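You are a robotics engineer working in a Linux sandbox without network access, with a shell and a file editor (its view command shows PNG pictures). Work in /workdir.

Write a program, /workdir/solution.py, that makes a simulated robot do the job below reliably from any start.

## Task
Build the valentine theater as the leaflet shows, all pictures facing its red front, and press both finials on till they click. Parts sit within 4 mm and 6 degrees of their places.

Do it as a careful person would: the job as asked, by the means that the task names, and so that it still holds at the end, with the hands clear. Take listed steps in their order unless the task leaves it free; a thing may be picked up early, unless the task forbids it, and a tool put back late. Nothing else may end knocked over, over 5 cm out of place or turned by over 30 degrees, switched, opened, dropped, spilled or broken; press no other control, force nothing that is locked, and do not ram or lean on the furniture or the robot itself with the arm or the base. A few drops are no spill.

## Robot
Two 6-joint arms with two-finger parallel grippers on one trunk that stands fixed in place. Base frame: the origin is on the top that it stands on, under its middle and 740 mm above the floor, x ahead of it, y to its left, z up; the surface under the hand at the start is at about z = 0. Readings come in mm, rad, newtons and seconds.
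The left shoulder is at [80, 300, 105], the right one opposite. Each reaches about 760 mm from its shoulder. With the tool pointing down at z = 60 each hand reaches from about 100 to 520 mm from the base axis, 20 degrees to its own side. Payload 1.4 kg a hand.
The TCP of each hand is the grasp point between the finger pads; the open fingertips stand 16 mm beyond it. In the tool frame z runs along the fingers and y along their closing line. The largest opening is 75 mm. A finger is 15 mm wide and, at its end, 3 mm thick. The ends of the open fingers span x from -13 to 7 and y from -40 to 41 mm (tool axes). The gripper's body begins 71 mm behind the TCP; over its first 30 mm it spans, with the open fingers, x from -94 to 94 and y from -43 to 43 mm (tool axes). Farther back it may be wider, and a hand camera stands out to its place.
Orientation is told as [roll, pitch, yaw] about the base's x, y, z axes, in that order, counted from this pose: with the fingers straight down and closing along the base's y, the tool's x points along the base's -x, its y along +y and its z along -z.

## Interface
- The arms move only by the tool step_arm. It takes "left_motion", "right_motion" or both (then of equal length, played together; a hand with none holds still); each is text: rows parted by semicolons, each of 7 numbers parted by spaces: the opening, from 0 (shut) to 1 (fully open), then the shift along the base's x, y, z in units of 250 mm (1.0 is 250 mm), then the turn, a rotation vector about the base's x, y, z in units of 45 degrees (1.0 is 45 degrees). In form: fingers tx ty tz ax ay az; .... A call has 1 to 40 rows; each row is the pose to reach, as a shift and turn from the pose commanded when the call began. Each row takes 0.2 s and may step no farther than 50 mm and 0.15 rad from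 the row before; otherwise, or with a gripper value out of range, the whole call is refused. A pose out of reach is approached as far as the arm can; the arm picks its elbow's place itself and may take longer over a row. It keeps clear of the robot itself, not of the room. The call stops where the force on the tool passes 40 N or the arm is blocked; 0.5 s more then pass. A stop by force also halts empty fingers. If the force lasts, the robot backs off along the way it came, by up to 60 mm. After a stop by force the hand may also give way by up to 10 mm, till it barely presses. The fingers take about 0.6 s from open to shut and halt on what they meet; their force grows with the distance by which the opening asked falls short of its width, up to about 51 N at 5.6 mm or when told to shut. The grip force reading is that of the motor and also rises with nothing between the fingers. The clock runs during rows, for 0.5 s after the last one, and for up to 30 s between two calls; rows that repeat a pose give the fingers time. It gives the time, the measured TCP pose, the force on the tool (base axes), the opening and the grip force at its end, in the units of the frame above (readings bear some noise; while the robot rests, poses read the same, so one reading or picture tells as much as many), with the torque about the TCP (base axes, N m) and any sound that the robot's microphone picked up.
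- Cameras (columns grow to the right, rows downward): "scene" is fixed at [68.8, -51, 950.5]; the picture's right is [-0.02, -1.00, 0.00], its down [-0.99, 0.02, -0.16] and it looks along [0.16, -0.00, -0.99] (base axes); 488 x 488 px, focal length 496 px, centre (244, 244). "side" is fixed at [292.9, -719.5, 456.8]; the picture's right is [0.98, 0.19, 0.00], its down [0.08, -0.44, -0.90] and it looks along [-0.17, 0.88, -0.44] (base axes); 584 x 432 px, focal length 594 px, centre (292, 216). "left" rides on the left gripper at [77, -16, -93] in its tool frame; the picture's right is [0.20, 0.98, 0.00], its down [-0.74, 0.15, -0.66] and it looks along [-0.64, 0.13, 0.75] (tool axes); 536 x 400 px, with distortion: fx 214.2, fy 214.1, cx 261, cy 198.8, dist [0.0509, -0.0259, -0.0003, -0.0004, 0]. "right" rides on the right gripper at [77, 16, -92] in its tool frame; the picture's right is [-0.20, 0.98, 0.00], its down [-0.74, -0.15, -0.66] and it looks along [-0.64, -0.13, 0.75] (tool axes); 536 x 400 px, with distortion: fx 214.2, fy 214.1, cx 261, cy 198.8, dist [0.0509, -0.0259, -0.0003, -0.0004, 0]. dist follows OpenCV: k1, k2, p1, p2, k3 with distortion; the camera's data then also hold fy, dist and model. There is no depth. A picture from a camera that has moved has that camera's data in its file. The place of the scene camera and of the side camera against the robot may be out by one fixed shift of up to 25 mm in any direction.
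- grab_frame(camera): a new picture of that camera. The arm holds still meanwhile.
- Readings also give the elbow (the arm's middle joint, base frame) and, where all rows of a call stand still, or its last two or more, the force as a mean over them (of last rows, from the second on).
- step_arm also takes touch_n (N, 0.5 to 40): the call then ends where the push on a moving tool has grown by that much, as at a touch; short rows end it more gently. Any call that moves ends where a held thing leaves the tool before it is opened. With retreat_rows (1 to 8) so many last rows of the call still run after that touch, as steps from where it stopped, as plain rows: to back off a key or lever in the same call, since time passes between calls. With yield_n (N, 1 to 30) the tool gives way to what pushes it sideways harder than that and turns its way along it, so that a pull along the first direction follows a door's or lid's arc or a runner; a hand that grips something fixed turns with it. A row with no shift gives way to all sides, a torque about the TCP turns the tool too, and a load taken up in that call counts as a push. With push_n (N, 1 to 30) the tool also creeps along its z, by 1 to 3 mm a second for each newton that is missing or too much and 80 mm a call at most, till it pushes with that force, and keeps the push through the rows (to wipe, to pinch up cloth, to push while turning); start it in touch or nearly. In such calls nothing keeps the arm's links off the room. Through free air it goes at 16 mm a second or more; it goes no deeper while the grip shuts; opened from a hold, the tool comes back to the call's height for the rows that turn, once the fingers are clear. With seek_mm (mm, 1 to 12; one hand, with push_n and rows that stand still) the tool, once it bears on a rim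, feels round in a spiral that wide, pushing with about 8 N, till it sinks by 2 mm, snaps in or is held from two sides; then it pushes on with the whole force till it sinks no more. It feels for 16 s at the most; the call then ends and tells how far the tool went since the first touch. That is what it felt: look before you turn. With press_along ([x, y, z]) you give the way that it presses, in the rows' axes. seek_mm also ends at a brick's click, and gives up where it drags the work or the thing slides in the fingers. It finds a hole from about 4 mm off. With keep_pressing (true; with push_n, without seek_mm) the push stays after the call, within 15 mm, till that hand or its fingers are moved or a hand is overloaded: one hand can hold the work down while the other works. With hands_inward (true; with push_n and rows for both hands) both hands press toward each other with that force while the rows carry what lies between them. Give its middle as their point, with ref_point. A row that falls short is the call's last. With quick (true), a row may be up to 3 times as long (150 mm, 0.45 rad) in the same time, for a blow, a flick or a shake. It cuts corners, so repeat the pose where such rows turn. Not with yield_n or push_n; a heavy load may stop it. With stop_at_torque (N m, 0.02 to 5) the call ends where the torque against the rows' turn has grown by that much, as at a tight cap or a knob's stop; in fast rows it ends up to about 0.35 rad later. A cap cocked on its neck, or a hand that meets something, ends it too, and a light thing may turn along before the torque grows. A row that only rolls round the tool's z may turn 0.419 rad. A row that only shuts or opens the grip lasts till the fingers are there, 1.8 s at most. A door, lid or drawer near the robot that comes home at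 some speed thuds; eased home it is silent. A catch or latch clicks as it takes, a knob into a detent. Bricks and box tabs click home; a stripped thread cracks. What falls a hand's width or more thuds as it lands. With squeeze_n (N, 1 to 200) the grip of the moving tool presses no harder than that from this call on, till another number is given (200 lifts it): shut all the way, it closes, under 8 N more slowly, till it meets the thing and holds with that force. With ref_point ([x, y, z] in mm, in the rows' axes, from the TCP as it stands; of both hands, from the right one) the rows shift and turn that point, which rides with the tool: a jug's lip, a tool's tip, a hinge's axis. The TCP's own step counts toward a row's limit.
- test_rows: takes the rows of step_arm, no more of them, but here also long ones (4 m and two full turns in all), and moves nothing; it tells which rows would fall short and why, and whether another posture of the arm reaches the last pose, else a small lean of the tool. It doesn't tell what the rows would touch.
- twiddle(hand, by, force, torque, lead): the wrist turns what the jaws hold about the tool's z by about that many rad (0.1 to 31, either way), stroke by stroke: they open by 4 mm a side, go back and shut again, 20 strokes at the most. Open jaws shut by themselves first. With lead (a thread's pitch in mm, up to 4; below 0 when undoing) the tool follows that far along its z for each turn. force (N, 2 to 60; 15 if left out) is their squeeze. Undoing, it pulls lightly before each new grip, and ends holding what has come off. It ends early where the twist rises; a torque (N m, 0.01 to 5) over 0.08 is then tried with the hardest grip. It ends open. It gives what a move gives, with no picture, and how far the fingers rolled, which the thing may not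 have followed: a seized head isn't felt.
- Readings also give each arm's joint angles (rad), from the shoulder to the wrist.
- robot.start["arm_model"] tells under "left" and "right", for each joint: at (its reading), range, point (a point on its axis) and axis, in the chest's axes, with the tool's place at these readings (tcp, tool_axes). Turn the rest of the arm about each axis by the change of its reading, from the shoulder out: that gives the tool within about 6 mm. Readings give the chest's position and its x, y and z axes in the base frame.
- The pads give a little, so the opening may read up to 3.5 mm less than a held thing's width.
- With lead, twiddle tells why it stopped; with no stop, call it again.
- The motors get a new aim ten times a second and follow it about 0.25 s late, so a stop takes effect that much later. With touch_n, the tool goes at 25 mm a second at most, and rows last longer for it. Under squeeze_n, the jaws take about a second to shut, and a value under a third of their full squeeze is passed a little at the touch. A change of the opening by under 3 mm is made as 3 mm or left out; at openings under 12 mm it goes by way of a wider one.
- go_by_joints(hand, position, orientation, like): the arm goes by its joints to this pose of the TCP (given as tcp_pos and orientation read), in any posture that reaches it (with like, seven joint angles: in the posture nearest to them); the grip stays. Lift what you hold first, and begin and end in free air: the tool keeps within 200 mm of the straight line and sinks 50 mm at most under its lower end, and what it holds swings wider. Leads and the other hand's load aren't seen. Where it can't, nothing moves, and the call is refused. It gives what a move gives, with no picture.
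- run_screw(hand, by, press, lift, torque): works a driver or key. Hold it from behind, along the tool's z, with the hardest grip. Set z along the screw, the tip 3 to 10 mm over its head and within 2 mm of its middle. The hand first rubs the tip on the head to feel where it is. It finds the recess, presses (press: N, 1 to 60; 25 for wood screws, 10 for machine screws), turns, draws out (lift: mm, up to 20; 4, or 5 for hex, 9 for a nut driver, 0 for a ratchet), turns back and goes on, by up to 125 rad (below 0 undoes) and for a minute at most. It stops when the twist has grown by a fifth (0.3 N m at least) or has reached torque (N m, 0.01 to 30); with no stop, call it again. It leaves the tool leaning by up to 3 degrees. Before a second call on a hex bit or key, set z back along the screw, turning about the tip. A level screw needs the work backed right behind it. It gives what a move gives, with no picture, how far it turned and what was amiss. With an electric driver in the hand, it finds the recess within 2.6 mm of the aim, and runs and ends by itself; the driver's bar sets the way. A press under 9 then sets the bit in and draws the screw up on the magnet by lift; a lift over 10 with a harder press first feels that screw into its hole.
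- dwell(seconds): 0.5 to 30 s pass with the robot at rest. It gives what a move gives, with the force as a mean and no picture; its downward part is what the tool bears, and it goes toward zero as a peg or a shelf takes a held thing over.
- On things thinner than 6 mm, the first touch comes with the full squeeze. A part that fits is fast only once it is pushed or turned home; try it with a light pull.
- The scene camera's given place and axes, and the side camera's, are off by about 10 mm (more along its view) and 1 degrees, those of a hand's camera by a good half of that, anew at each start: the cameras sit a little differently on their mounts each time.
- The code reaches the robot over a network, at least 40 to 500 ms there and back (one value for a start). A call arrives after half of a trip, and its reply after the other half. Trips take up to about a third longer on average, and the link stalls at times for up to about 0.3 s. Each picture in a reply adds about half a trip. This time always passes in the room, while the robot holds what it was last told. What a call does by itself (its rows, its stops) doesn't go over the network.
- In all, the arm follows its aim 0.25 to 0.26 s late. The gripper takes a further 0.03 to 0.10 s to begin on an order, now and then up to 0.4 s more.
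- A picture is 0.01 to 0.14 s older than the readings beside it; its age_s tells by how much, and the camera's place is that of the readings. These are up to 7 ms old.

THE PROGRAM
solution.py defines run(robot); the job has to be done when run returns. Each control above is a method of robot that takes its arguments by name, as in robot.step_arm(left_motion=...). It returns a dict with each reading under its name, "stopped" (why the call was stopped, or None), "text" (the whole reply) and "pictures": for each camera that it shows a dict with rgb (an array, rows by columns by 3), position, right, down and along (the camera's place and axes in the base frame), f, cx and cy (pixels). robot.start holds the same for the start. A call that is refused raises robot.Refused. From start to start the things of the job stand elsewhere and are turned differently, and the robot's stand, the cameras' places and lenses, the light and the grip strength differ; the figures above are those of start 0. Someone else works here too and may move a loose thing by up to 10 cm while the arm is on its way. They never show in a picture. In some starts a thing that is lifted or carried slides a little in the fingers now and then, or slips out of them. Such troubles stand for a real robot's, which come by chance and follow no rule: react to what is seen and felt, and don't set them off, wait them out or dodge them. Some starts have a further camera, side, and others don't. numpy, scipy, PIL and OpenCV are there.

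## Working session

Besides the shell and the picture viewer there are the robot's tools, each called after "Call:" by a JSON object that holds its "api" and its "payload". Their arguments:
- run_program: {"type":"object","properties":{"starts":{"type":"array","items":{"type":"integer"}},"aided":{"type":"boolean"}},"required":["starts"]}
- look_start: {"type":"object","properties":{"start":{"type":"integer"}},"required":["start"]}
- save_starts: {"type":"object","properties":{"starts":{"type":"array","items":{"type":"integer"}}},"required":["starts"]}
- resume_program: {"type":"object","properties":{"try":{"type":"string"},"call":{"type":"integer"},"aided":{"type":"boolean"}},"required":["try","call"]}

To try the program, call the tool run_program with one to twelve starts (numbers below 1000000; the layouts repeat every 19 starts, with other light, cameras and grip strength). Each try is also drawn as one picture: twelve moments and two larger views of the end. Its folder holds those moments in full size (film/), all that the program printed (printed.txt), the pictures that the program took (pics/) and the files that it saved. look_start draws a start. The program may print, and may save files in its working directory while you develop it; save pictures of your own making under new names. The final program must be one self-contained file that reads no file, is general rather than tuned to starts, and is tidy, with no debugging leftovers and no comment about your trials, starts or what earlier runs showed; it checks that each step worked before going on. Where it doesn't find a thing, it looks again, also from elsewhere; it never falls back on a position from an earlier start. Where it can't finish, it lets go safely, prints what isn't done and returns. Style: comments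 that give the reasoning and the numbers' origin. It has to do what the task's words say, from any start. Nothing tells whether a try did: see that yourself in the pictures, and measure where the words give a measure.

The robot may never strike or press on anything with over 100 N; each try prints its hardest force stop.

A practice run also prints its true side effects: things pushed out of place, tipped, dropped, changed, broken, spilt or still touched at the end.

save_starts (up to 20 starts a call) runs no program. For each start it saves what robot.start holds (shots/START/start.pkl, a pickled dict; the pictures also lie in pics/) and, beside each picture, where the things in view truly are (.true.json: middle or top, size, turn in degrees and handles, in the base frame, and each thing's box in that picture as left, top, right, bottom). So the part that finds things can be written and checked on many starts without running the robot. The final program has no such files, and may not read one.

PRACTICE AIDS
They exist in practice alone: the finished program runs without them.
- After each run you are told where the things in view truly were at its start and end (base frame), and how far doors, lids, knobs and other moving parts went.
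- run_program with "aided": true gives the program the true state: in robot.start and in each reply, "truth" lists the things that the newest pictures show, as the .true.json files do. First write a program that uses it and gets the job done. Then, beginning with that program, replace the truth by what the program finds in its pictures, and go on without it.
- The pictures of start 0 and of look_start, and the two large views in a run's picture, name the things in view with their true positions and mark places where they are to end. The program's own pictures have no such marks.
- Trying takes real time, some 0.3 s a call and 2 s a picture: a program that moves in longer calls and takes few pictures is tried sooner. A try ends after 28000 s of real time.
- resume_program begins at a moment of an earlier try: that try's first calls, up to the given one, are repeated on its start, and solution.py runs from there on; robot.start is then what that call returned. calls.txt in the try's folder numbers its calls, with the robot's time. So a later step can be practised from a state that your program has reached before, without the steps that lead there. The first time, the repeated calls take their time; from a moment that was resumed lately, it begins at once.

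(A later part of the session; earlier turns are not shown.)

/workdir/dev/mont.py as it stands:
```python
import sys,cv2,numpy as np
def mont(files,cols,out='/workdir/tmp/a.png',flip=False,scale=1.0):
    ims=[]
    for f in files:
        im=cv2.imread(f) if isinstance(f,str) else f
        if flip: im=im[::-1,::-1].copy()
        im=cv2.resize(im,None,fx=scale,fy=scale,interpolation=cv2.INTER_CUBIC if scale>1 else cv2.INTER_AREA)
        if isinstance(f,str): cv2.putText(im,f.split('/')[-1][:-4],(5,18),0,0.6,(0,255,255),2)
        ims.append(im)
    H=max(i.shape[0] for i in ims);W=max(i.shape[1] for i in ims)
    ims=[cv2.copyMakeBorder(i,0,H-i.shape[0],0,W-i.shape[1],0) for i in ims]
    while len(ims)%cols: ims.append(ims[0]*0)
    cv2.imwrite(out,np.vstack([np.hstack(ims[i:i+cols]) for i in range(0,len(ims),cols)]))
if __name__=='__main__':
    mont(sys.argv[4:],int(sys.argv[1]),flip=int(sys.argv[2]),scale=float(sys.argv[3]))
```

```bash
cd /workdir; cat src/e_belief.py src/i_eyes.py
```

```text
# ---------------------------------------------------------------- what is known, and how well

SLACK = spread(0.6, 0.13)  # what the model of an arm's errors leaves unexplained in a new posture


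class Belief:
    """A Kalman filter.  Each entry has six degrees of freedom, and is a pose or a list of six numbers:
    a thing's or a fixed camera's pose (a held part's in the tool frame), and for each hand its base, the
    offsets of its joints, its camera's mount and its slack (a twist of the tool)."""

    def __init__(self):
        self.value, self.span, self.cov = {}, {}, np.zeros((0, 0))
        self.holder = {}  # part -> the hand that it rides with
        self.angles, self.opening, self.play = {}, {}, dict(left=0.0, right=0.0)
        self.rng = np.random.default_rng(0)

    def set(self, name, value, cov):
        """Starts an entry afresh, unrelated to the others."""
        if name not in self.span:
            self.span[name] = slice(len(self.cov), len(self.cov) + 6)
            self.cov = np.pad(self.cov, (0, 6))
        s = self.span[name]
        self.value[name] = np.array(value, float)
        self.cov[s, :] = self.cov[:, s] = 0
        self.cov[s, s] = cov

    def loosen(self, names, cov):
        """These things may have moved as one, by a twist with this spread: a held part about the pads, others
        about the first one's origin."""
        pivot = PADS if names[0] in self.holder else self.value[names[0]][:3, 3]
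        G = np.zeros((len(self.cov), 6))
        for name in names:
            G[self.span[name]] = carry(self.value[name][:3, 3] - pivot)
        self.cov = self.cov + G @ cov @ G.T

    def strain(self, hand):
        """A push bends the arm beyond its motors, which the readings don't show."""
        self.cov[self.span[hand + ' slack'], self.span[hand + ' slack']] += SLACK

    def changed(self, values, change):
        return {name: (nudge if v.ndim == 2 else np.add)(v, change[self.span[name]]) for name, v in values.items()}

    def read_arm(self, hand, angles, opening):
        """Takes a hand's new readings.  Its slack is kept over a short way and forgotten over a long one."""
        step = angles - self.angles.get(hand, angles)
        self.angles[hand], self.opening[hand] = angles, opening
        self.play[hand] = float(np.clip(self.play[hand] - 0.5 * step[0], -0.0013, 0.0013))  # the first joint's backlash
        if hand + ' slack' in self.span:
            kept, s = math.exp(-norm(step) / 0.35), self.span[hand + ' slack']
            self.value[hand + ' slack'] *= kept
            self.cov[s, :] *= kept
            self.cov[:, s] *= kept
            self.cov[s, s] += (1 - kept ** 2) * SLACK

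    def error(self, hand, angles):
        """By how much the true angles exceed the read ones."""
        sag = Links(self.value[hand + ' base'], angles).sag()
        return self.value[hand + ' joints'] + sag + np.eye(6)[0] * self.play[hand]

    def links(self, hand):
        return Links(self.value[hand + ' base'], self.angles[hand] + self.error(hand, self.angles[hand]))

    def tool(self, hand):
        return nudge(self.links(hand).tool(), self.value[hand + ' slack'])

    def angles_for(self, hand, T):
        """The angles that the motors read when the tool truly is at T."""
        q = solve(self.value[hand + ' base'], T)
        return q - self.error(hand, q - self.value[hand + ' joints'])

    def rider(self, name):
        """The hand that a part or a camera rides with, if any."""
        return self.holder.get(name) or next((hand for hand in SIDE if name == hand + ' camera'), None)

    def pose(self, name):
        hand = self.rider(name)
        return self.tool(hand) @ self.value[name] if hand else self.value[name]

    def tool_rows(self, hand):
        """How the state twists the tool."""
        rows, links = np.zeros((6, len(self.cov))), self.links(hand)
        rows[:, self.span[hand + ' base']] = carry(links.tcp - self.value[hand + ' base'][:3, 3])
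        rows[:, self.span[hand + ' joints']] = links.jacobian()
        rows[:, self.span[hand + ' slack']] = np.eye(6)
        return rows

    def rows(self, name):
        """How the state twists a thing or a camera."""
        rows, hand = np.zeros((6, len(self.cov))), self.rider(name)
        R = self.tool(hand)[:3, :3] if hand else np.eye(3)
        rows[:, self.span[name]] = both(R)
        return rows + carry(R @ self.value[name][:3, 3]) @ self.tool_rows(hand) if hand else rows

    def doubt(self, name):
        rows = self.rows(name)
        return rows @ self.cov @ rows.T

    def put(self, part, T, cov):
        """The part now stands by itself at T."""
        self.holder.pop(part, None)
        self.set(part, T, cov)

    def sunk(self, part, held, mm):
        """How a part sits in the fingers after sliding straight down from the pose held."""
        return shift(*-mm * self.tool(self.holder[part])[2, :3]) @ held

    def forget(self, part):
        self.holder.pop(part, None)
        self.value.pop(part, None)

    def things(self):
        return [name for name in SHAPES if name in self.value]

    def bodies(self, camera):
        """All that this camera may see: name -> (solids, pose)."""
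        bodies = {name: (SHAPES[name].solids, self.pose(name)) for name in self.things()}
        for hand in SIDE:
            if hand + ' base' in self.value:
                links, tool = self.links(hand), self.tool(hand)
                for side in (-1, 1):
                    bodies[f'{hand} finger {side}'] = (FINGERS[side], tool @ shift(0, side * self.opening[hand] / 2, 0))
                bodies[hand + ' palm'] = (PALM if camera == hand + ' camera' else PALM + STALK, tool)
                for link, start in (('upper', links.shoulder), ('fore', links.elbow), ('last', links.wrist)):
                    bodies[f'{hand} {link}'] = (LINK_SOLIDS[link], pose(getattr(links, link), start))
        return bodies

    def edges(self, view, names):
        """The named things' edges in a view, and how the state moves each of their points."""
        view.T = self.pose(view.name)
        bodies = self.bodies(view.name)
        E = Edges(view, bodies, names)
        J = -E.moves(view.T[:3, 3]) @ self.rows(view.name)
        for name in set(E.body):
            if name in self.span:
                moves = E.moves(bodies[name][1][:3, 3])[E.body == name] @ self.rows(name)
            else:  # a finger
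                hand = name.split()[0]
                moves = E.moves(self.tool(hand)[:3, 3])[E.body == name] @ self.tool_rows(hand)
            J[E.body == name] += moves
        # A point is good to 0.45 px; the points of one edge share 0.2 px and 0.12 mm of bias besides.
        E.weight = 1 / (0.45 ** 2 + np.bincount(E.line)[E.line] * (0.2 ** 2 + (0.12 * view.f[0] / E.z) ** 2))
        return E, J

    @staticmethod
    def refine(sets, change, mean, cov, widths):
        """Gauss-Newton from change on, under the prior (mean, cov).  sets: edges, their rows, the points to use."""
        for width in widths:
            H, pull = np.zeros(cov.shape), np.zeros(len(cov))
            for E, J, used in sets:
                offset, merit = E.pick(J @ change, width)
                weighted = J.T * (merit * E.weight * used)
                H, pull = H + weighted @ J, pull + weighted @ (offset - J @ mean)
            after = np.linalg.solve(np.eye(len(cov)) + cov @ H, cov)
            change = mean + after @ pull
        return change, (after + after.T) / 2

    def catch(self, views, names, unsure):
        """A first, wide-reaching fit: in each view the camera by the things that are known well, then the
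        unsure things by themselves.  Gives the change of state and leaves the filter as it was."""
        before, cov, total = self.value, self.cov, np.zeros(len(self.cov))
        for view in views:
            E, J = self.edges(view, names)
            doubt = np.sqrt(((J @ cov) * J).sum(1))
            if len(doubt) < 8 or np.percentile(doubt, 98) < 1.0:
                continue
            E.match(np.clip(3 * np.percentile(doubt, 98), 5, 45))
            change = np.zeros(len(cov))
            for used in (~np.isin(E.body, unsure), np.isin(E.body, unsure)):
                i = np.flatnonzero(used)
                if len(i) < 8:
                    continue
                guess = change
                if np.percentile(((J[i] @ cov) * J[i]).sum(1), 90) > 1:
                    guess = change + E.search(i, J[i], J[i] @ change, cov, self.rng)
                guess, after = self.refine([(E, J, used)], guess, change, cov, (1.5, 1.0))
                if E.pick(J @ guess, 1.5)[1][i].mean() > 0.3:
                    change, cov = guess, 0.97 * after + 0.03 * cov * (np.abs(J @ guess).max() > 8)
            total += change
            self.value = self.changed(before, total)
        self.value = before
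        return total

    def see(self, views, unsure=(), names=None):
        """Learns from pictures that were taken with nothing moving.  Gives, for each thing and each camera, how
        well its edges were met (0 to 1; a right fit has over 0.5) and how many points told so."""
        names = names or self.things()
        before, total = self.value, self.catch(views, names, unsure)
        for _ in range(4):
            self.value = self.changed(before, total)
            sets = [(E, J) for E, J in (self.edges(view, names) for view in views) if len(J)]
            for E, J in sets:
                E.match(3)
            change, cov = self.refine([(E, J, 1) for E, J in sets], 0 * total, -total, self.cov, (1.6, 1.2, 0.9, 0.8))
            total = total + change
            if all(np.percentile(np.abs(J @ change), 97) < 0.8 for E, J in sets):
                break
        self.value, self.cov = self.changed(before, total), cov
        merits = {name: [] for name in [*names, *[view.name for view in views]]}
        for E, J in sets:
            merit = E.pick(J @ change, 1.0)[1]
            merits[E.view.name] += list(merit)
            for name in set(E.body):
                merits[name] += list(merit[E.body == name])
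        return {name: (float(np.mean(m)) if m else 0.0, len(m)) for name, m in merits.items()}



class Eyes:
    """Chooses where to look from, and looks."""

    def __init__(self, hands):
        self.hands, self.belief = hands, hands.belief

    def look(self, *cameras):
        return [self.hands.view(camera) for camera in cameras]

    def follow(self, views, *moves):
        """Learns from views in which things may have moved.  A move is their names, its likely size (about the
        pads, for a held part) and, if the first of them may be somewhere else altogether, its pose there.
        One fit keeps all near where it was, and one for each move reaches that wide.  Edges mislead where they
        are few, so a wide fit has to be clearly better.  Gives the fit of each thing."""
        belief, trials = self.belief, []
        for names, doubt in {names[0]: (names, doubt) for names, doubt, *_ in reversed(moves)}.values():
            belief.loosen(names, 0.05 ** 2 * doubt)
        for names, doubt, *elsewhere in moves:
            wide = copy.deepcopy(belief)
            wide.value.update(zip(names, elsewhere))
            wide.loosen(names, doubt)
            trials.append((names, wide))
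        near = best = belief.see(views, moves[0][0])
        # The lead is in well-met edge points, of which a finial has only some 40; a wrong fit has a merit of 0.25.
        lead = 2.2 if moves[0][0][0].startswith('finial') else 6
        for names, wide in trials:
            fits = wide.see(views, names)
            gain = (sum((fits[name][0] - 0.29) * fits[name][1] for name in names)
                    - max(0, sum((near[name][0] - 0.25) * near[name][1] for name in names)))
            if gain > lead:
                say('WIDE', names[0], round(gain), np.round(near[names[0]], 2), np.round(fits[names[0]], 2), tw(gap(wide.pose(names[0]), belief.pose(names[0]))))
                lead, best, belief.value, belief.cov = gain, fits, wide.value, wide.cov
        self.fits = best  #dev
        return best

    def vantages(self, hand, target, distances, margin, count, more=(), lowest=0):
        """Tool poses from which the hand's camera has the target before it, clear of the fingers, each at the
        first of these distances at which there is room."""
        belief, rng, found = self.belief, self.belief.rng, []
        space, eye = self.hands.space(hand, more=more), belief.value[hand + ' camera'][:3, 3]
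        x, y = (target - belief.value[hand + ' base'][:3, 3])[:2]
        for _ in range(600):
            R = rz(math.atan2(y, x) / DEG + rng.normal(0, 40)) @ ry(rng.uniform(-80, 15)) @ rx(rng.normal(0, 15)) @ DOWN
            sight = R @ (rng.uniform(-0.8, -0.15), rng.normal(0, 0.3), 1)
            for distance in distances:
                T = pose(R, target - sight / norm(sight) * distance - R @ eye)
                free, clear = space.rating([T])
                if free > 0.12 and clear > margin and apply(T, eye)[2] > lowest:
                    found.append(T)
                    break
            if len(found) == count:
                break
        return found

    def watch(self, hand, target, moves, rows, more=(), lowest=0):
        """Takes the hand to where its camera adds most to what the other hand's tells about rows(belief), if
        things have made these moves.  It keeps clear of the boxes in more, and its camera above lowest.  Where
        there is no such place, it stays."""
        def looked(trial, camera):
            """The covariance that a look would leave.  Faint edges count little: the light may wipe them out."""
            E, J = trial.edges(self.hands.lenses[camera], [name for names, _ in moves for name in names])
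            weight = 0.6 * E.weight * np.minimum(E.contrast / 0.6, 1) ** 2
            return np.linalg.solve(np.eye(len(trial.cov)) + trial.cov @ (J.T * weight) @ J, trial.cov)

        def doubt(T):
            trial = copy.deepcopy(moved)
            trial.read_arm(hand, trial.angles_for(hand, T), trial.opening[hand])
            return np.trace(rows(trial) @ looked(trial, hand) @ rows(trial).T)

        moved = copy.deepcopy(self.belief)
        for move in moves:
            moved.loosen(*move)
        moved.cov = looked(moved, OTHER[hand])
        places = self.vantages(hand, np.array(target, float), range(120, 330, 25), 22, 40, more, lowest)
        place = next((T for T in sorted(places, key=doubt)[:6] if self.hands.way(hand, T)), None)
        say('watch', len(places), None if place is None else (round(doubt(place), 2), apply(place, self.belief.value[hand + ' camera'][:3, 3])))
        if place is not None:
            self.hands.travel(hand, place)

    def rise(self, hand):
        """From the start, where the fingers may hang between the walls, straight up; the arm gets no higher
        than 170 mm unless it also tilts the tool."""
        hands, start = self.hands, self.hands.reading[hand]
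        aims = [pose(ry(-np.interp(z, (150, 170, 300), (0, 10, 45))) @ start[:3, :3], (*start[:2, 3], z))
                for z in np.linspace(start[2, 3], 300, 16)[1:]]
        hands.play(hand, aims)

    def calibrate(self, hand):
        """Learns the camera's mount from the fingers' outlines, and the arm's errors from views of the kit."""
        belief, fingers, good = self.belief, [f'{hand} finger {side}' for side in (-1, 1)], 0
        for _ in range(9):
            # Until a first view has fitted, the arm's place is unsure by some 20 mm, so it keeps far off.
            target = np.array((0, SIDE[hand] * (0, -70, 90, -20)[good], 30.0))
            places = self.vantages(hand, target, (210, 260, 310) if good else (280, 320, 360), 30 if good else 60, 12)
            steep = [T for T in places if T[2, 2] < -0.85] or places
            places = places if good > 1 else steep  # with the fingers before the light board
            places.sort(key=lambda T: -norm(belief.angles_for(hand, T) - belief.angles[hand]) * (good > 0))
            place = next((T for T in places if self.hands.way(hand, T)), None)
            if place is None:
                continue
            self.hands.fingers(hand, (OPEN, 25, 50, OPEN)[good])
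            self.hands.travel(hand, place, margin=25 if good else 50)
            view, before = self.hands.view(hand), (belief.value, belief.cov.copy())
            met = belief.see([view], names=fingers)[view.name][0], belief.see([view])[view.name][0]
            if min(met) > 0.42:
                good += 1
            else:
                belief.value, belief.cov = before
            if good == 4:
                return
        if good < 2:
            raise Trouble(f"the {hand} hand's camera doesn't make out the kit")
```

```bash
cd /workdir; cat src/j_grasps.py; cat src/d_arm.py
```

```text
# ---------------------------------------------------------------- how to hold each part

LYING = 84.4  # a finial's tilt on its side, from its ball's and its foot's radius


def slant(closing, tilt, roll=0):
    """The tool's axes.  At closing 0 the fingers shut along y; tilt leans them toward +x, roll toward +y."""
    return rz(closing) @ ry(-tilt) @ rx(roll) @ DOWN


class Grasp:
    """A way to hold a part: the tool's pose in the part's frame, what lies between the pads, and how wide the
    fingers go on and off it.  The spot comes to lie past the TCP by deep; the pads' middle is at 5 mm.
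    With short, the part is let go that far above its seat.  A rough grasp only serves to move it elsewhere."""

    def __init__(self, R, spot, width, opening, cost=0.0, squeeze=200, deep=5, short=0, rough=False):
        self.T = pose(R, np.array(spot) - deep * R[:, 2])
        self.spot, self.width, self.opening, self.cost = spot, width, opening, cost
        self.squeeze, self.short, self.rough = squeeze, short, rough


def grasps(part):
    """The arms get a tool no higher than 170 mm unless it is tilted, so most grasps are.  Plates are held by
    their faces, near the top, the tool tilted in their plane."""
    along_x, along_y = (90, -90), (0, 180)
    # The farther down a plate is held, the more it can slide before it is lost; the palm must stay off its top.
    if part.startswith('wall'):
        return [Grasp(slant(c, tilt), (x, 0, z), 13, 34, abs(x) / 100 + abs(tilt - 35) / 200 + cost)
                for z, steepest, cost in ((84, 40, 0), (98, 70, 0.2), (106, 70, 0.45))
                for c in along_y for tilt in range(10, steepest + 1, 10) for x in (-20, 0, 20)]
    if part in CARDS:
        # Where the hand would meet a wall, the grooves guide the card down the last bit by themselves.
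        return [Grasp(slant(c, tilt), (0, y, z), 3, 15, abs(y) / 100 + cost, short=short)
                for c in along_x for tilt in range(25, 70, 3) for y in range(-39, 40, 13)
                for z, short, cost in ((92, 0, 0), (98, 0, 0.2), (92, 14, 0.8), (98, 14, 0.9), (86, 28, 1.0))]
    if part == 'roof':
        return ([Grasp(slant(c, tilt), (0, y, 20), 18, 42, abs(y) / 100)
                 for c in along_x for tilt in range(10, 60, 6) for y in (-18, 0, 18)]
                + [Grasp(slant(c, tilt), (0, 0, 20), 60, OPEN, 0.4) for c in along_y for tilt in range(10, 60, 6)])
    if part == 'heart':
        return [Grasp(slant(c, tilt), (0, y, z), 3, 20, 0.1 * (y != 0) + abs(tilt - 40) / 300) for c in along_x
                for tilt in range(15, 95, 10) for y, z in ((0, 43), (-15, 46), (15, 46))]
    if part == 'cat':
        # In its slot it stands too near the roof for a finger behind it, so it has to be held by its edges there.
        return ([Grasp(slant(c, tilt), (0, 0, z), 22, 42, squeeze=25)
                 for c in along_y for tilt in range(35, 80, 5) for z in (49.5, 68)]
                + [Grasp(slant(c, tilt), (0, 0, 64), 3, 18) for c in along_x for tilt in range(-10, 70, 10)])
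    # A finial is held at the fingers' ends, or these would meet the board beside one that lies.  Where there is
    # little room, a lying one is taken askew, which turns it a bit, or from end to end.
    ball, tilts = (0, 0, BALL_Z), (-15, 0, 12, 24, 36)
    square = [Grasp(slant(c, tilt), ball, 20, 36, abs(abs(tilt) - 35) / 200, deep=9)
              for c in range(0, 360, 15) for tilt in range(25, 130, 10)]
    oblique = [Grasp(ry(-LYING) @ slant(c + askew, tilt, roll), ball, 20, 29 + abs(askew) / 5,
                     (abs(askew) + abs(roll)) / 100, deep=9 + abs(tilt) / 15 + abs(roll) / 5, rough=True)
               for c in along_y for askew in range(-45, 46, 15) for tilt in tilts
               for roll in ((-12, 0, 12) if abs(tilt) < 13 else (0,))]
    endwise = [Grasp(ry(-LYING) @ slant(c + askew, tilt), (0, 0, 17), 34, 45,
                     0.4 + abs(askew) / 50, deep=9 + abs(tilt) / 15, rough=True)
               for c in along_x for askew in (-12, 0, 12) for tilt in tilts]
    return square + oblique + endwise


def from_above(T):
    """The tool's poses on its way down to T, and up from it."""
    return [shift(0, 0, z) @ T for z in (26, 13, 0)]


def withdrawal(T):
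    """The tool's poses on its way off a seated part."""
    return [shift(0, 0, 24 * share) @ T @ shift(0, 0, -20 * share) for share in (0, 0.3, 0.6, 1)]


def lying(degrees):
    """A finial on its side, its ball toward this heading and its middle over the origin."""
    return pose(rz(degrees) @ ry(LYING), (0, 0, BOARD_TOP + 9.6)) @ shift(0, 0, -17)


def off_board(point):
    """How far a point lies beyond the board's edge; below 0 on the board."""
    return float((np.abs(point[:2]) - (160, 300)).max())


class Planner:
    """Chooses hands and grasps so that a part gets to its place, which it enters from above."""
    FORK = 10  # the opening for pushing: two points of touch steer better than one

    def __init__(self, belief, part, place):
        self.belief, self.part, self.grasps = belief, part, grasps(part)
        self.spaces, self.known = {}, {}
        self.seats, self.place = place.poses(), place
        self.others = Blocks([(belief.pose(name), ranges) for name in belief.things() if name != part
                              for ranges in SHAPES[name].boxes[name in ('room', 'board'):]])  # all but the ground

    def grade(self, hand, opening, tools, top):
        """From 0 (won't do) to 2 (joints and fingers have all the room that they need); top need only be reached."""
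        key = (hand, opening, len(tools), *np.round(np.ravel([top, tools[0]]), 1))  # poses repeat on a round part
            if key[:2] not in self.spaces:
                self.spaces[key[:2]] = Space(self.belief, hand, opening, without=(self.part, OTHER[hand]))
            space = self.spaces[key[:2]]
            high = leeway(solve(space.base, top) - self.belief.value[hand + ' joints'])
            free, clear = space.rating(tools) if high > 0 else (0, 0)
            self.known[key] = (min(free / 0.3, high / 0.3, 1) + min(clear / 8, 1)) * (free > 0 and clear > 1.5)

    def best_seat(self, hand, grasp):
        """The grade of the seat that this hand reaches best with this grasp, and its number."""
        grades = [self.grade(hand, grasp.opening, self.place.way_out(shift(0, 0, grasp.short) @ T),
                             shift(0, 0, self.place.rise) @ T)
                  for T in (seat @ grasp.T for seat in self.seats)]
        return max(grades), int(np.argmax(grades))

    def reach(self, hand, grasp, P):
        """The grade for taking the part at P, or for putting it down there; lower if the hand's camera can't see it."""
        tools = from_above(P @ grasp.T)
        grade = self.grade(hand, grasp.opening, tools, tools[0])
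        if grade > 0:
            eye = apply(tools[1], self.belief.value[hand + ' camera'][:3, 3])
            grade *= 0.7 if self.others.distance(np.linspace(eye, apply(P, grasp.spot), 16)[:-2]).min() < 4 else 1
        return grade

    def best(self, P, grades):
        """The best (worth, hand, grasp) for reaching the part at P, among grasps that have these other grades."""
        plans = [(0, None, None)]
        for hand in SIDE:
            for k in np.flatnonzero(grades[hand]):
                pair = self.reach(hand, self.grasps[k], P), grades[hand][k]
                if pair[0] > 0:
                    plans.append((1 + min(pair) + 0.2 * max(pair) - self.grasps[k].cost, hand, self.grasps[k]))
        return max(plans, key=lambda plan: plan[0])

    def rests(self):
        """Other places where the part could be put down for a while.  A finial gets room to roll a little, and
        a wall, which topples at a touch, as much."""
        rng, now, rolls = self.belief.rng, self.belief.pose(self.part), self.part.startswith('finial')
        if self.part in ('cat', 'heart'):
            yield from (shift(x, y, BOARD_TOP) for x in RACK.values() for y in (-150, -240))
        for _ in range(100000 * self.part.startswith(('wall', 'finial', 'roof'))):
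            turn = rng.uniform(0, 360)
            P = lying(turn) if rolls else pose(rz(turn), (0, 0, BOARD_TOP))
            P = shift(*rng.uniform((-150, -290), (150, 290)), 0) @ P
            cloud = apply(P, SHAPES[self.part].cloud)
            if ((np.abs(cloud[:, :2]) < np.subtract((152, 292), 10 * rolls)).all() and norm(P[:2, 3] - now[:2, 3]) < 400
                    and self.others.distance(cloud).min() > (14 if self.part == 'roof' else 24)):
                yield P

    def plan(self):
        """The hand and grasp to pick the part up with, and where to put it down and take it anew if no grasp
        serves both where it is and at its seat.  None if that can't be done either."""
        now = self.belief.pose(self.part)
        seating = {hand: [0 if grasp.rough else self.best_seat(hand, grasp)[0] for grasp in self.grasps]
                   for hand in SIDE}
        worth, hand, grasp = self.best(now, seating)
        if worth > 0:
            self.note = round(worth, 2)  #dev
            return hand, grasp, None
        picking = {hand: np.array([self.reach(hand, grasp, now) for grasp in self.grasps]) for hand in SIDE}
        best = (0,)
        for number, rest in enumerate(self.rests() if np.any(list(picking.values())) else ()):
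            if best[0] > max(0, 3.1 - number / 1000) or number > 3000:
                break
            first = self.best(rest, picking)
            if first[0] > best[0]:
                worth = min(first[0], self.best(rest, seating)[0])
                best = (worth, *first[1:], rest) if worth > best[0] else best
        self.note = round(best[0], 2), number if len(best) > 1 else 0  #dev
        return best[1:] or None

    def sweep(self):
        """For a finial that can't be taken where it is: a hand, and the tool's poses that push it to more room.
        In a tight spot few pushes will do, so the best of many random ones are varied further, ever less."""
        rng, P = self.belief.rng, self.belief.pose(self.part)
        cloud, middle = apply(P, SHAPES[self.part].cloud), apply(P, (0, 0, 17))
        middle[2] = 9.6 + BOARD_TOP * (off_board(middle) < 0)
        tips = hand_balls('left', self.FORK)[:2 * len(FINGER_CLOUD), :3]
        least = min(9, self.others.distance(middle[None])[0] - 1)
        spaces = {hand: Space(self.belief, hand, self.FORK, without=(self.part, OTHER[hand])) for hand in SIDE}

        def push(hand, figures):
            """A push's worth, what it lacks in room (about in mm), and the tool's poses."""
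            toward, length, aside, *turns = figures
            way, side, _ = rz(toward).T
            track = middle + np.outer(np.linspace(0, length, 9), way)
            R = slant(*turns)
            T = pose(R, middle + aside * side - R @ (0, 0, 10))
            ends = apply(T, tips)
            T = shift(0, 0, middle[2] - 6.6 - ends[:, 2].min()) @ T  # the fingertips 3 mm over the ground
            behind = (cloud @ way).min() - (ends[ends[:, 2] < ends[:, 2].min() + 18] @ way).max()
            tools = from_above(shift(*(behind - 5) * way) @ T)
            tools += [shift(*(behind * way + point - middle)) @ T for point in track[1:]]
            tools.append(shift(0, 0, 26) @ shift(*-3 * way) @ tools[-1])
            free, clear = spaces[hand].rating(tools)
            lack = np.maximum(0, (least - self.others.distance(track).min(), 300 * (0.1 - free), 2 - clear,
                                  15 - off_board(track[-1]) * np.sign(off_board(middle)))).sum()
            low, high = self.others.distance(track[-1] + np.array([(0, 0, 0), (0, 0, 70)]))
            worth = min(low, 35) + min(high, 100) / 2 + 2 * min(clear, 6) - length / 20 - abs(aside)
            return worth - 30 * lack - 100 * (lack > 0), lack, hand, figures, tools

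        low, high = np.array([(-360, 25, -4, -360, -15, -40), (360, 120, 4, 360, 35, 40)])
        pushes = [push(hand, rng.uniform(low, high)) for hand in SIDE for _ in range(1000)]
        for size in np.geomspace(0.8, 0.1, 10):
            pushes = sorted(pushes, key=lambda entry: -entry[0])[:int(60 * size)]
            pushes += [push(hand, np.clip(rng.normal(figures, size * np.array((25, 25, 3, 25, 15, 15))), low, high))
                       for _, _, hand, figures, _ in pushes for _ in range(int(10 / size))]
        _, lack, hand, _, tools = max(pushes, key=lambda entry: entry[0])
        if lack > 0:
            raise Trouble(f'no hand can get at the {self.part}')
        return hand, tools
# ---------------------------------------------------------------- an arm's geometry
# From robot.start["arm_model"].  Angles are counted as on the right arm, the fifth from its middle.

UPPER_ARM, FOREARM, CROOK, WRIST, TOOL = 264.0, 252.24, 0.2402, 73.9, np.array([43.9, 0.0, 166.5])
# The elbow is kept from straightening, where the robot's own solver gives up.
LIMITS = np.array([(-2.4, 2.4), (-1.2, 2.05), (0.48, 2.9), (-1.535, 1.535), (-1.535, 1.535), (-2.059, 2.059)])
# How far each joint gives (rad for each N m): in its motor, as found by pressing, and unread beyond its motor,
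# as fitted to camera poses.
SERVO, FLEX = np.array([3, 3, 3, 70, 65, 70]) / 1000, np.array([0, 0.7, 1, 4.5, 12.5, 0]) / 1000
SIDE = dict(left=1, right=-1)
OTHER = dict(left='right', right='left')
FIRST_JOINT = {hand: shift(60, 300 * side, 105) for hand, side in SIDE.items()}  # in the robot's base frame


def spin(axis, angles):
    R = np.zeros(np.shape(angles) + (3, 3))
    i, j = (axis + 1) % 3, (axis + 2) % 3
    R[..., axis, axis] = 1
    R[..., i, i] = R[..., j, j] = np.cos(angles)
    R[..., j, i], R[..., i, j] = np.sin(angles), -np.sin(angles)
    return R


class Links:
    """The places of an arm's joints for the angles q (one set, or a row of them); base is its first joint's pose."""

    def __init__(self, base, q):
        self.swing = base[:3, :3] @ spin(2, q[..., 0])
        self.upper = self.swing @ spin(1, q[..., 1])
        self.fore = self.swing @ spin(1, q[..., 1] + q[..., 2] - CROOK)
        self.last = self.swing @ spin(1, q[..., 1] + q[..., 2] + q[..., 3])
        self.R = self.last @ spin(0, q[..., 4]) @ spin(2, q[..., 5])
        self.shoulder = base[:3, 3] + 20 * self.swing[..., 0]
        self.elbow = self.shoulder + UPPER_ARM * self.upper[..., 2]
        self.wrist = self.elbow + FOREARM * self.fore[..., 2]
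        self.knuckle = self.wrist + WRIST * self.last[..., 2]
        self.tcp = self.knuckle + self.R @ TOOL
        self.pivots = (base[:3, 3], self.shoulder, self.elbow, self.wrist, self.knuckle, self.knuckle)
        self.axes = (base[:3, 2], *[self.swing[..., 1]] * 3, self.last[..., 0], self.R[..., 2])

    def tool(self):
        return pose(self.R, self.tcp)

    def jacobian(self):
        return np.r_[np.cross(self.axes, self.tcp - np.array(self.pivots)).T, np.array(self.axes).T]

    def sag(self):
        """How far each joint gives under the arm's weight, beyond what its motor reads (rad)."""
        kilos = np.array([1.3, 1.2, 0.45, 0.4, 0.7])
        middles = np.array([(self.shoulder + self.elbow) / 2, 0.45 * self.elbow + 0.55 * self.wrist,
                            (self.wrist + self.knuckle) / 2,
                            self.knuckle + 15 * self.R[:, 2], self.knuckle + 75 * self.R[:, 2]])
        levers = [kilos[k:] @ (middles[k:] - self.pivots[k + 1]) for k in range(5)]
        torques = 0.00981 * (np.cross(levers, (0, 0, -1)) * self.axes[1:]).sum(1)
        return np.r_[0, torques] * FLEX


def solve(base, T):
    """The joint angles that put the tool at T.  Out of reach, the elbow comes out straight, beyond its limit."""
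    T = inv(base) @ T
    x, y, z = T[:3, 3] - T[:3, :3] @ TOOL
    swing = math.atan2(y, x)
    R = spin(2, -swing) @ T[:3, :3]
    pitch = (math.atan2(R[0, 2], R[2, 2]) + math.pi / 2) % (2 * math.pi) - math.pi / 2
    out, up = math.hypot(x, y) - 20 - WRIST * math.sin(pitch), z - WRIST * math.cos(pitch)
    bend = math.acos(min(1, max(-1, (out ** 2 + up ** 2 - UPPER_ARM ** 2 - FOREARM ** 2) / (2 * UPPER_ARM * FOREARM))))
    lean = math.atan2(out, up) - math.atan2(FOREARM * math.sin(bend), UPPER_ARM + FOREARM * math.cos(bend))
    return np.array([swing, lean, bend + CROOK, pitch - lean - bend - CROOK,
                     math.asin(min(1, max(-1, -R[1, 2]))), math.atan2(R[1, 0], R[1, 1])])


def leeway(q):
    """The least distance of any joint from its limits (rad)."""
    return float(np.minimum(q - LIMITS[:, 0], LIMITS[:, 1] - q).min())


LINK_BOXES = dict(upper=((-45, 45), (-45, 45), (-60, UPPER_ARM + 45)), fore=((-75, 35), (-42, 42), (-40, FOREARM + 40)),
                  last=((-85, 36), (-36, 36), (-36, WRIST + 36)))
# Boxes round an arm's foot, from its first joint, and 20 mm round the robot's thin trunk, in the base frame.
ARM_FOOT, TRUNK = ((-65, 65), (-65, 65), (-105, 50)), ((-250, 38), (-40, 40), (0, 900))
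LINK_SOLIDS = {link: [box(*ranges, None)] for link, ranges in LINK_BOXES.items()}
```

```bash
cd /workdir; cat dev/ed.py dev/build.py dev/blind.py dev/cap.py dev/full.py dev/final.py; ls runs | tail -30
```

```text
def sub(f,a,b):
    f='/workdir/src/'+f
    s=open(f).read(); assert s.count(a)==1,(f,a,s.count(a)); open(f,'w').write(s.replace(a,b))
import sys,glob,pickle,base64
def source(extra=()):
    return ''.join(open(f).read() for f in sorted(glob.glob('/workdir/src/[a-z]_*.py')))+''.join('\n\n'+open(f).read() for f in extra)
if __name__=='__main__':
    # build.py [files] [@run:call]  (the checkpoint at that call is embedded for resume_program)
    s=source([a for a in sys.argv[1:] if a[0]!='@'])
    for a in sys.argv[1:]:
        if a[0]=='@':
            run,n=a[1:].split(':'); D=pickle.load(open(glob.glob(f'/workdir/runs/{run}*')[0]+'/log.pkl','rb'))
            s+=f"\nFIRST = {n}\nCHECKPOINT = {base64.b64encode(D['marks'][int(n)][1])!r}\n"
    open('/workdir/solution.py','w').write(s)
_rp = red_plates; CALLS=[0]
def red_plates(view,*a):
    CALLS[0]+=1
    r = [] if CALLS[0] <= 2 else _rp(view,*a)
    print('look', view.name, len(r))
    return r
STEPS = STEPS[:1]
CAP = 80
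main = run
_Job = Job
def main_(robot):
    global Job
    if CHECKPOINT:
        J = restore(robot); _Job.prepare = lambda self: None
        Job = lambda robot: J
    main(robot)
def run(robot):
    logged(robot, main_)
import sys,re,ast
sys.path.insert(0,'/workdir/dev')
from build import source
s=''.join(l for l in source().splitlines(True) if not l.rstrip().endswith('#dev') and not re.match(r'\s*(say|mark)\(',l))
tree=ast.parse(s)
# names that are set and never read, or read and never set
import builtins
for fn in [n for n in ast.walk(tree) if isinstance(n,ast.FunctionDef)]:
    names=[n for n in ast.walk(fn) if isinstance(n,ast.Name)]
    st={n.id for n in names if isinstance(n.ctx,ast.Store)}|{a.arg for a in fn.args.args}; ld={n.id for n in names if isinstance(n.ctx,ast.Load)}
    if st-ld-{'_','self'}: print('unused in',fn.name,st-ld-{'_','self'})
allst={n.id for n in ast.walk(tree) if isinstance(n,ast.Name) and isinstance(n.ctx,ast.Store)}|{n.arg for n in ast.walk(tree) if isinstance(n,ast.arg)}|{n.name for n in ast.walk(tree) if isinstance(n,(ast.FunctionDef,ast.ClassDef,ast.ExceptHandler))}|{(n.asname or n.name) for n in ast.walk(tree) if isinstance(n,ast.alias)}
ld={n.id for n in ast.walk(tree) if isinstance(n,ast.Name) and isinstance(n.ctx,ast.Load)}|{n.attr for n in ast.walk(tree) if isinstance(n,ast.Attribute) and isinstance(n.ctx,ast.Load)}
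print('undefined',{n.id for n in ast.walk(tree) if isinstance(n,ast.Name) and isinstance(n.ctx,ast.Load)}-allst-set(dir(builtins)))
print('never read',{n for n in allst if n and n not in ld})
print('attributes never read',{n.attr for n in ast.walk(tree) if isinstance(n,ast.Attribute) and isinstance(n.ctx,ast.Store)}-ld)
print(len(s.splitlines()),'lines, longest',max(map(len,s.splitlines())),'over 130:',sum(len(l)>130 for l in s.splitlines()))
open(sys.argv[1] if len(sys.argv)>1 else '/workdir/solution.py','w').write(s)
025_start7
026_start124
026_start125
026_start126
026_start127
026_start128
026_start129
026_start130
026_start131
026_start132
026_start133
026_start134
026_start135
027_start127
028_start127
029_start132
030_start127
030_start132
032_start127
032_start132
032_start134
032_start136
032_start137
032_start138
032_start139
032_start140
032_start141
032_start142
032_start143
032_start144
```

```bash
cd /workdir; cat dev/harness.py dev/lib.py dev/tr.py; cat runs/032_*132*/said.txt | head -70
```

```text
import pickle, time, zlib, base64, traceback
np.set_printoptions(precision=2, suppress=True, linewidth=200)
class Rec:
    """Logs every call; pictures are kept as PNG files by the runner, so only their data go into the log."""
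    def __init__(s, robot):
        s._r = robot; s.start = robot.start; s.Refused = robot.Refused; s.log = []; s.n = 0; s.states = []; s.truth = {}; s.marks = {}
        s.keep(robot.start)
    def keep(s, r):
        if r.get('truth'): s.truth = r['truth']
    def __getattr__(s, name):
        def call(**kw):
            if s.n > CAP: raise RuntimeError('call cap')
            r = getattr(s._r, name)(**kw); s.n += 1; s.keep(r)
            q = dict(r)
            if q.get('pictures'):
                q['pictures'] = {c: dict(p, rgb=cv2.imencode('.jpg', p['rgb'], [cv2.IMWRITE_JPEG_QUALITY, 97, cv2.IMWRITE_JPEG_SAMPLING_FACTOR, cv2.IMWRITE_JPEG_SAMPLING_FACTOR_444])[1]) for c, p in q['pictures'].items()}
            s.log.append((name, kw, q))
            for k in r:
                if 'out of reach' in k or 'sound' in k or 'heard' in k or (k == 'stopped' and r[k]): say('STOP' if k != 'heard' else 'heard', k, r[k])
            return r
        return call
REC = None
CAP = 1500
def dump(b): return dict(value=dict(b.value), cov=b.cov.astype(np.float32), span=dict(b.span), holder=dict(b.holder), angles=dict(b.angles), opening=dict(b.opening), play=dict(b.play))
_see = Belief.see
def see(self, views, unsure=(), names=None):
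    before = dump(self); f = _see(self, views, unsure, names)
    if REC is not None and 'left base' in self.value:
        REC.states.append(dict(n=REC.n, cams=[v.name for v in views], unsure=unsure, names=names, before=before, after=dict(self.value), fit=f))
    return f
Belief.see = see
LINES = []
def say(*a):
    line = ' '.join(map(str, (f'[{REC.n + FIRST}]', *a))); LINES.append(line)
    if str(a[0]).split()[0] in ('END', 'TROUBLE', 'STOP', 'DONE'): print(line[:260])
def desc(g):
    z=g.T[:3,2]; return 'hd%d t%d at%s'%(round(math.atan2(-g.T[0,1],g.T[1,1])/DEG),round(math.acos(-z[2])/DEG),tuple(g.spot))
def tw(t): return np.r_[t[:3], t[3:] / DEG]
def logged(robot, main):
    global REC
    REC = Rec(robot)
    try: main(REC)
    except Exception: print(traceback.format_exc(limit=-3))
    finally:
        st = dict(robot.start); open('said.txt', 'w').write('\n'.join(LINES) + '\n')
        pickle.dump(dict(start=st, log=REC.log, states=REC.states, marks=REC.marks, first=FIRST), open('log.pkl', 'wb'))

FIRST = 0
CHECKPOINT = None
def plain(job):
    H = job.hands
    return dict(belief={k: v for k, v in job.belief.__dict__.items()},
                hands={k: v for k, v in H.__dict__.items() if k not in ('robot', 'belief', 'lenses', 'reply')},
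                lenses={h: dict(v.__dict__, image=v.image.shape, blank=None) for h, v in H.lenses.items()},
                job={k: v for k, v in job.__dict__.items() if k not in ('belief', 'hands', 'eyes')})
def mark(job, label=''):
    REC.marks[REC.n + FIRST] = (label, zlib.compress(pickle.dumps(plain(job)))); say('mark', label)
def restore(robot):
    d = pickle.loads(zlib.decompress(base64.b64decode(CHECKPOINT)))
    job = Job.__new__(Job); job.belief = Belief(); job.belief.__dict__.update(d['belief'])
    H = job.hands = Hands.__new__(Hands); H.__dict__.update(d['hands']); H.robot = robot; H.belief = job.belief; H.reply = robot.start; H.lenses = {}
    for h, v in d['lenses'].items():
        H.lenses[h] = View.__new__(View); H.lenses[h].__dict__.update(v, image=np.zeros(v['image'], np.float32), blank=np.zeros(v['image'][:2], bool), gain=v.get('gain', 1))
    job.eyes = Eyes(H); job.__dict__.update(d['job'])
    return job
import sys,pickle,time,json,glob,copy,os
sys.path.insert(0,'/workdir/dev')
for _f in sorted(glob.glob('/workdir/src/[a-z]_*.py')): exec(compile(open(_f).read(),_f,'exec'))
from mont import mont
np.set_printoptions(precision=2, suppress=True, linewidth=170)
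def overlay(belief, view, names=None, s=2, crop=None):
    view.T = belief.pose(view.name)
    E = Edges(view, belief.bodies(view.name), names or belief.things(), spacing=5.0)
    im = cv2.resize(np.clip(view.image[:, :, ::-1] * 128, 0, 255).astype(np.uint8), None, fx=s, fy=s, interpolation=cv2.INTER_CUBIC)
    if len(E.uv):
        E.match(3); d, m = E.pick(np.zeros(len(E.uv)), 1.5)
        for i, p in enumerate((view.pixels(E.uv) + 0.5) * s - 0.5):
            good = m[i] > 0.15 and abs(d[i]) < 1
            cv2.circle(im, tuple(int(v * 16) for v in p), 14, (0, 255, 0) if good else (0, 0, 255), -1, cv2.LINE_AA, 4)
    if crop is not None:
        c = (view.pixels(view.project(np.array(crop[0], float))[0]) * s).astype(int); r = int(crop[1] * s)
        im = cv2.getRectSubPix(im, (2 * r, 2 * r), (float(c[0]), float(c[1])))
    return im[::-1, ::-1].copy() if view.name.split()[0] in SIDE else im
def truth_board(k):
    t = {x['name']: x for x in json.load(open(glob.glob(f'/workdir/shots/{k}/pics/*scene.true.json')[0]))['things']}['theater board']
    return pose(rz(t['yaw'] + 90), t['centre'][:2] + [0])
class Dummy:
    def __init__(s, start): s.start = start
def load(run):
    d = glob.glob(f'/workdir/runs/{run}*')[0]
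    D = pickle.load(open(d + '/log.pkl', 'rb')); D['dir'] = d
    return D
def picture(D, n):
    """view for call number n (1-based)"""
    name, kw, r = D['log'][n - 1]; c = kw['camera']; p = dict(r['pictures'][c]); p['rgb'] = cv2.imdecode(p['rgb'], 1)
    return View(c + ' camera', p)
def state(D, s, after=True):
    b = Belief(); b.__dict__.update(copy.deepcopy(s['before'])); b.cov = b.cov.astype(float)
    if after: b.value = dict(s['after'])
    views = []
    for c in s['cams']:
        n = max(i + 1 for i in range(s['n']) if D['log'][i][0] == 'grab_frame' and D['log'][i][1]['camera'] + ' camera' == c)
        views.append(picture(D, n))
    for v in views: v.T = b.pose(v.name)
    return b, views
def job_at(D, n):
    import zlib, base64
    g = dict(globals()); exec(open('/workdir/dev/harness.py').read().split('FIRST = 0')[1], g)
    g.update(zlib=zlib, base64=base64, CHECKPOINT=base64.b64encode(D['marks'][n][1]))
    return g['restore'](Dummy({}))
def culprit(b, hand, opening, tools, without=()):
    """which ball meets which thing"""
    sp=Space(b,hand,opening,without=without); worst=(1e9,)
    for i,U in enumerate(tools):
        q=solve(sp.base,U); L=Links(sp.base,q[None]); pts=apply(U,sp.balls[:,:3]); r=sp.balls[:,3]
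        arm = np.stack([L.knuckle, L.knuckle - 55 * L.last[..., 0], (L.shoulder + L.elbow) / 2]+ [L.elbow + (L.wrist - L.elbow) * share for share in (0, 0.25, 0.5, 0.75, 1)], 1)[0]
        pts=np.r_[pts,arm]; r=np.r_[r,[48]*8]
        for name in b.things():
            if name in without: continue
            d=Blocks([(b.pose(name),x) for x in SHAPES[name].boxes]).distance(pts)-r; k=d.argmin()
            if d[k]<worst[0]: worst=(round(float(d[k]),1),i,name,sp.balls[k] if k<len(sp.balls) else 'arm%d'%(k-len(sp.balls)))
    return worst
# truth of stage and walls against the belief, at each fit
exec(open('/workdir/dev/lib.py').read())
run=sys.argv[1]; a,b=map(int,sys.argv[2].split('-'))
D=load(run)
def things(tr): return tr['things'] if isinstance(tr,dict) else tr
t={x['name']:x for x in things(D['start']['truth'])}
B=inv(pose(rz(t['theater board']['yaw']+90),t['theater board']['centre'][:2]+[0])); y0=t['theater board']['yaw']
seen=set()
for i,s in enumerate(D['states']):
    if not a<=s['n']<=b or s['n'] in seen: continue
    seen.add(s['n'])
    nxt=next((x for x in D['states'][i:] if x['n']>s['n']),None)
    val=(nxt['before']['value'] if nxt else s['after'])
    tr=things(D['log'][s['n']-1][2].get('truth') or [])
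    out=[]
    for x in tr:
        if any(k in x['name'] for k in sys.argv[3:] or ('stage','wall')):
            out.append('%s %s %.1f %s'%(x['name'][-12:],apply(B,x['centre']).round(1),(x['yaw']-y0+45)%90-45, x.get('tilt','')))
    bel=' '.join('%s %s'%(n,apply(val[n],(0,0,70 if 'wall' in n else 16)).round(1)) for n in ('stage','wall_a','wall_b'))
    print(s['n'],' | '.join(out),'|| ',bel)
[31] spot roof scene camera 0.96 [-88.4 200.    6. ] 0 
[31] spot finial_a scene camera 0.83 [ -75. -125.    6.] 0 
[31] spot finial_b scene camera 0.81 [-127.23 -125.      6.  ] 0 
[31] mark wall_a
[31] PLAN wall_a left hd0 t30 at(0, 0, 84) 0 False (array([120.35,  -5.52]), -96) (3.38, 2)
[34] approach wall_a [  0.63 282.  ] [ 0.03 -0.08  0.06 -0.08 -0.04  0.09]
[36] approach wall_a [  0.64 295.  ] [ 0.09 -0.1   0.06 -0.03 -0.02  0.06]
[38] width 12.4 58.9 [0.8, -1.0, 0.1] [ 0.82 -0.64 -0.24 -0.09  0.29 -0.23]
[40] lifted 22 [  0.67 227.  ] [-1.02 -0.01 -0.15  0.14 -0.07  0.07] 12.4
[40] bring 2 0
[41] watch 40 (np.float64(0.36), array([-143.63,  -12.8 ,  191.72]))
[44] check [  0.16 365.  ] moved [ 2.1  16.54 -2.91 -8.76  2.16 -1.22] since taken [ 2.1  16.54 -2.91]
[44] mark wall_a over
[46] STOP left hand out of reach, approached as far as the arm can row 9 (row 9: joint 4 at its end (1 is at the shoulder); short by 3.0 mm and 0.035 rad)
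[46] trouble the left hand was stopped: out of reach
[47] STOP left hand out of reach, approached as far as the arm can row 2 (row 2: joint 4 at its end (1 is at the shoulder); short by 6.0 mm and 0.0 rad)
[47] trouble the left hand was stopped: out of reach
[49] lifted 6 [  0.3 189. ] [ 0.09  0.04 -0.17 -0.01  0.09  0.17] 5.8
[49] bring -0.0 0
[49] trouble as the wall_a is held, its place is out of reach
[50] STOP left hand out of reach, approached as far as the arm can row 1 (row 1: joint 4 at its end (1 is at the shoulder); short by 6.0 mm and 0.0 rad)
[50] trouble the left hand was stopped: out of reach
[52] lifted 6 [  0.29 178.  ] [ 0.19  0.01 -0.01  0.03  0.11  0.14] 5.8
[52] bring 2 0
[53] watch 40 (np.float64(0.32), array([121.45, -27.27,  84.87]))
[56] check [  0.12 289.  ] moved [-0.79 -0.15  0.32  0.06 -0.39  0.01] since taken [ 1.59 16.44 -2.77]
[56] mark wall_a over
[69] check [  0.13 348.  ] moved [-1.03 -0.24  0.4   0.07 -0.33 -0.06] since taken [ 0.56 16.2  -2.37]
[69] hover [ 0. -0.  0.] off [ 1.4   0.31 -0.69  0.06 -0.15  0.24]
[78] feel False [(12.5, 0.5, -1.7), (12.0, 1.2, 0.0), (9.7, 0.1, -1.1), (8.5, 0.1, -2.1), (8.1, 0.9, -0.3), (6.6, 0.6, 0.4)] max 0.4 [-1.49 -0.32  6.59  0.06  0.18 -0.24]
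[85] feel True [(5.3, 0.7, -1.6), (5.3, 1.3, -1.2), (2.7, 0.2, -1.5), (1.5, 0.5, -0.1), (1.1, 1.6, -0.9), (-0.9, 1.1, 2.0), (-1.5, 2.0, 3.4)] max 3.4 [ 0.74 -2.6  -1.5  -0.29 -0.23 -0.07]
[88] mark left
[90] left wall_a [  0.05 364.  ] [ 1.41  1.14  0.04 -0.15  0.15  0.51]
[93] mark wall_a
[93] PLAN wall_a left hd0 t30 at(0, 0, 84) 0 False (array([125.7 ,   3.39]), -86) (3.2, 2)
[96] approach wall_a [  0.08 278.  ] [ 0.14 -0.61  0.06 -0.02  0.01 -0.46]
[100] approach wall_a [  0.07 285.  ] [ 0.   -0.02 -0.08 -0.01 -0.04 -0.24]
[103] width 0.0 45.5 [0.0, -0.2, -0.1] [ 0.21 -0.63  0.41  0.1   0.08 -0.09]
[104] trouble the fingers closed to 0 mm on the wall_a
[107] mark wall_a
[107] PLAN wall_a left hd0 t30 at(0, 0, 84) 0 False (array([-131.91,    4.43]), -83) (3.38, 3)
[110] approach wall_a [  0.08 272.  ] [ 0.12 -0.03  0.1  -0.   -0.01 -0.17]
[113] approach wall_a [  0.05 298.  ] [ 0.02  0.07  0.07  0.01  0.01 -0.04]
[116] width 0.0 45.4 [-1.0, -0.7, -0.1] [-0.34 -0.58 -0.55  0.07  0.2  -0.17]
[117] trouble the fingers closed to 0 mm on the wall_a
[120] mark wall_a
[120] PLAN wall_a left hd0 t30 at(0, 0, 84) 0 False (array([118.06, -23.88]), -93) (3.38, 1)
[123] approach wall_a [  0.08 254.  ] [ 0.19 -0.08  0.05  0.01 -0.02  0.  ]
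[126] approach wall_a [  0.07 304.  ] [ 0.02 -0.   -0.03 -0.01 -0.04 -0.14]
[128] width 0.0 45.5 [-0.2, 1.1, 0.2] [ 0.37  0.13  0.58  0.12 -0.02 -0.06]
[129] trouble the fingers closed to 0 mm on the wall_a
[132] mark wall_a
[132] PLAN wall_a left hd0 t30 at(0, 0, 84) 0 False (array([-133.39,   -5.76]), -96) (3.38, 1)
[135] approach wall_a [  0.06 274.  ] [ 0.22 -0.01  0.05  0.   -0.01  0.03]
[138] approach wall_a [  0.06 300.  ] [-0.03  0.08 -0.01  0.01 -0.03 -0.04]
[141] width 0.0 45.0 [-0.6, -0.3, -1.4] [-0.68  0.11  0.66 -0.   -0.15 -0.03]
[142] trouble the fingers closed to 0 mm on the wall_a
[145] mark wall_a
[145] PLAN wall_a left hd0 t30 at(0, 0, 84) 0 False (array([-127.67,   15.69]), -94) (3.38, 2)
[148] approach wall_a [  0.08 276.  ] [ 0.13 -0.21  0.    0.02  0.01 -0.19]
[150] approach wall_a [  0.07 302.  ] [ 0.05 -0.01  0.01 -0.   -0.02 -0.18]
[152] width 0.0 45.6 [0.7, 0.5, 1.0] [ 0.16 -0.43  0.35  0.03 -0.05 -0.33]
[153] trouble the fingers closed to 0 mm on the wall_a
[156] mark wall_a
[156] PLAN wall_a left hd0 t30 at(0, 0, 84) 0 False (array([-122.57,  -16.39]), -85) (3.38, 1)
[159] approach wall_a [  0.09 256.  ] [ 0.1  -0.12  0.01  0.02  0.01 -0.2 ]
[162] approach wall_a [  0.07 283.  ] [ 0.13 -0.04  0.01  0.   -0.03 -0.1 ]
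[164] width 0.0 45.7 [-0.5, 0.1, 0.5] [-0.47 -0.36  0.7  -0.03 -0.1  -0.08]
[165] trouble the fingers closed to 0 mm on the wall_a
[168] mark wall_a
```

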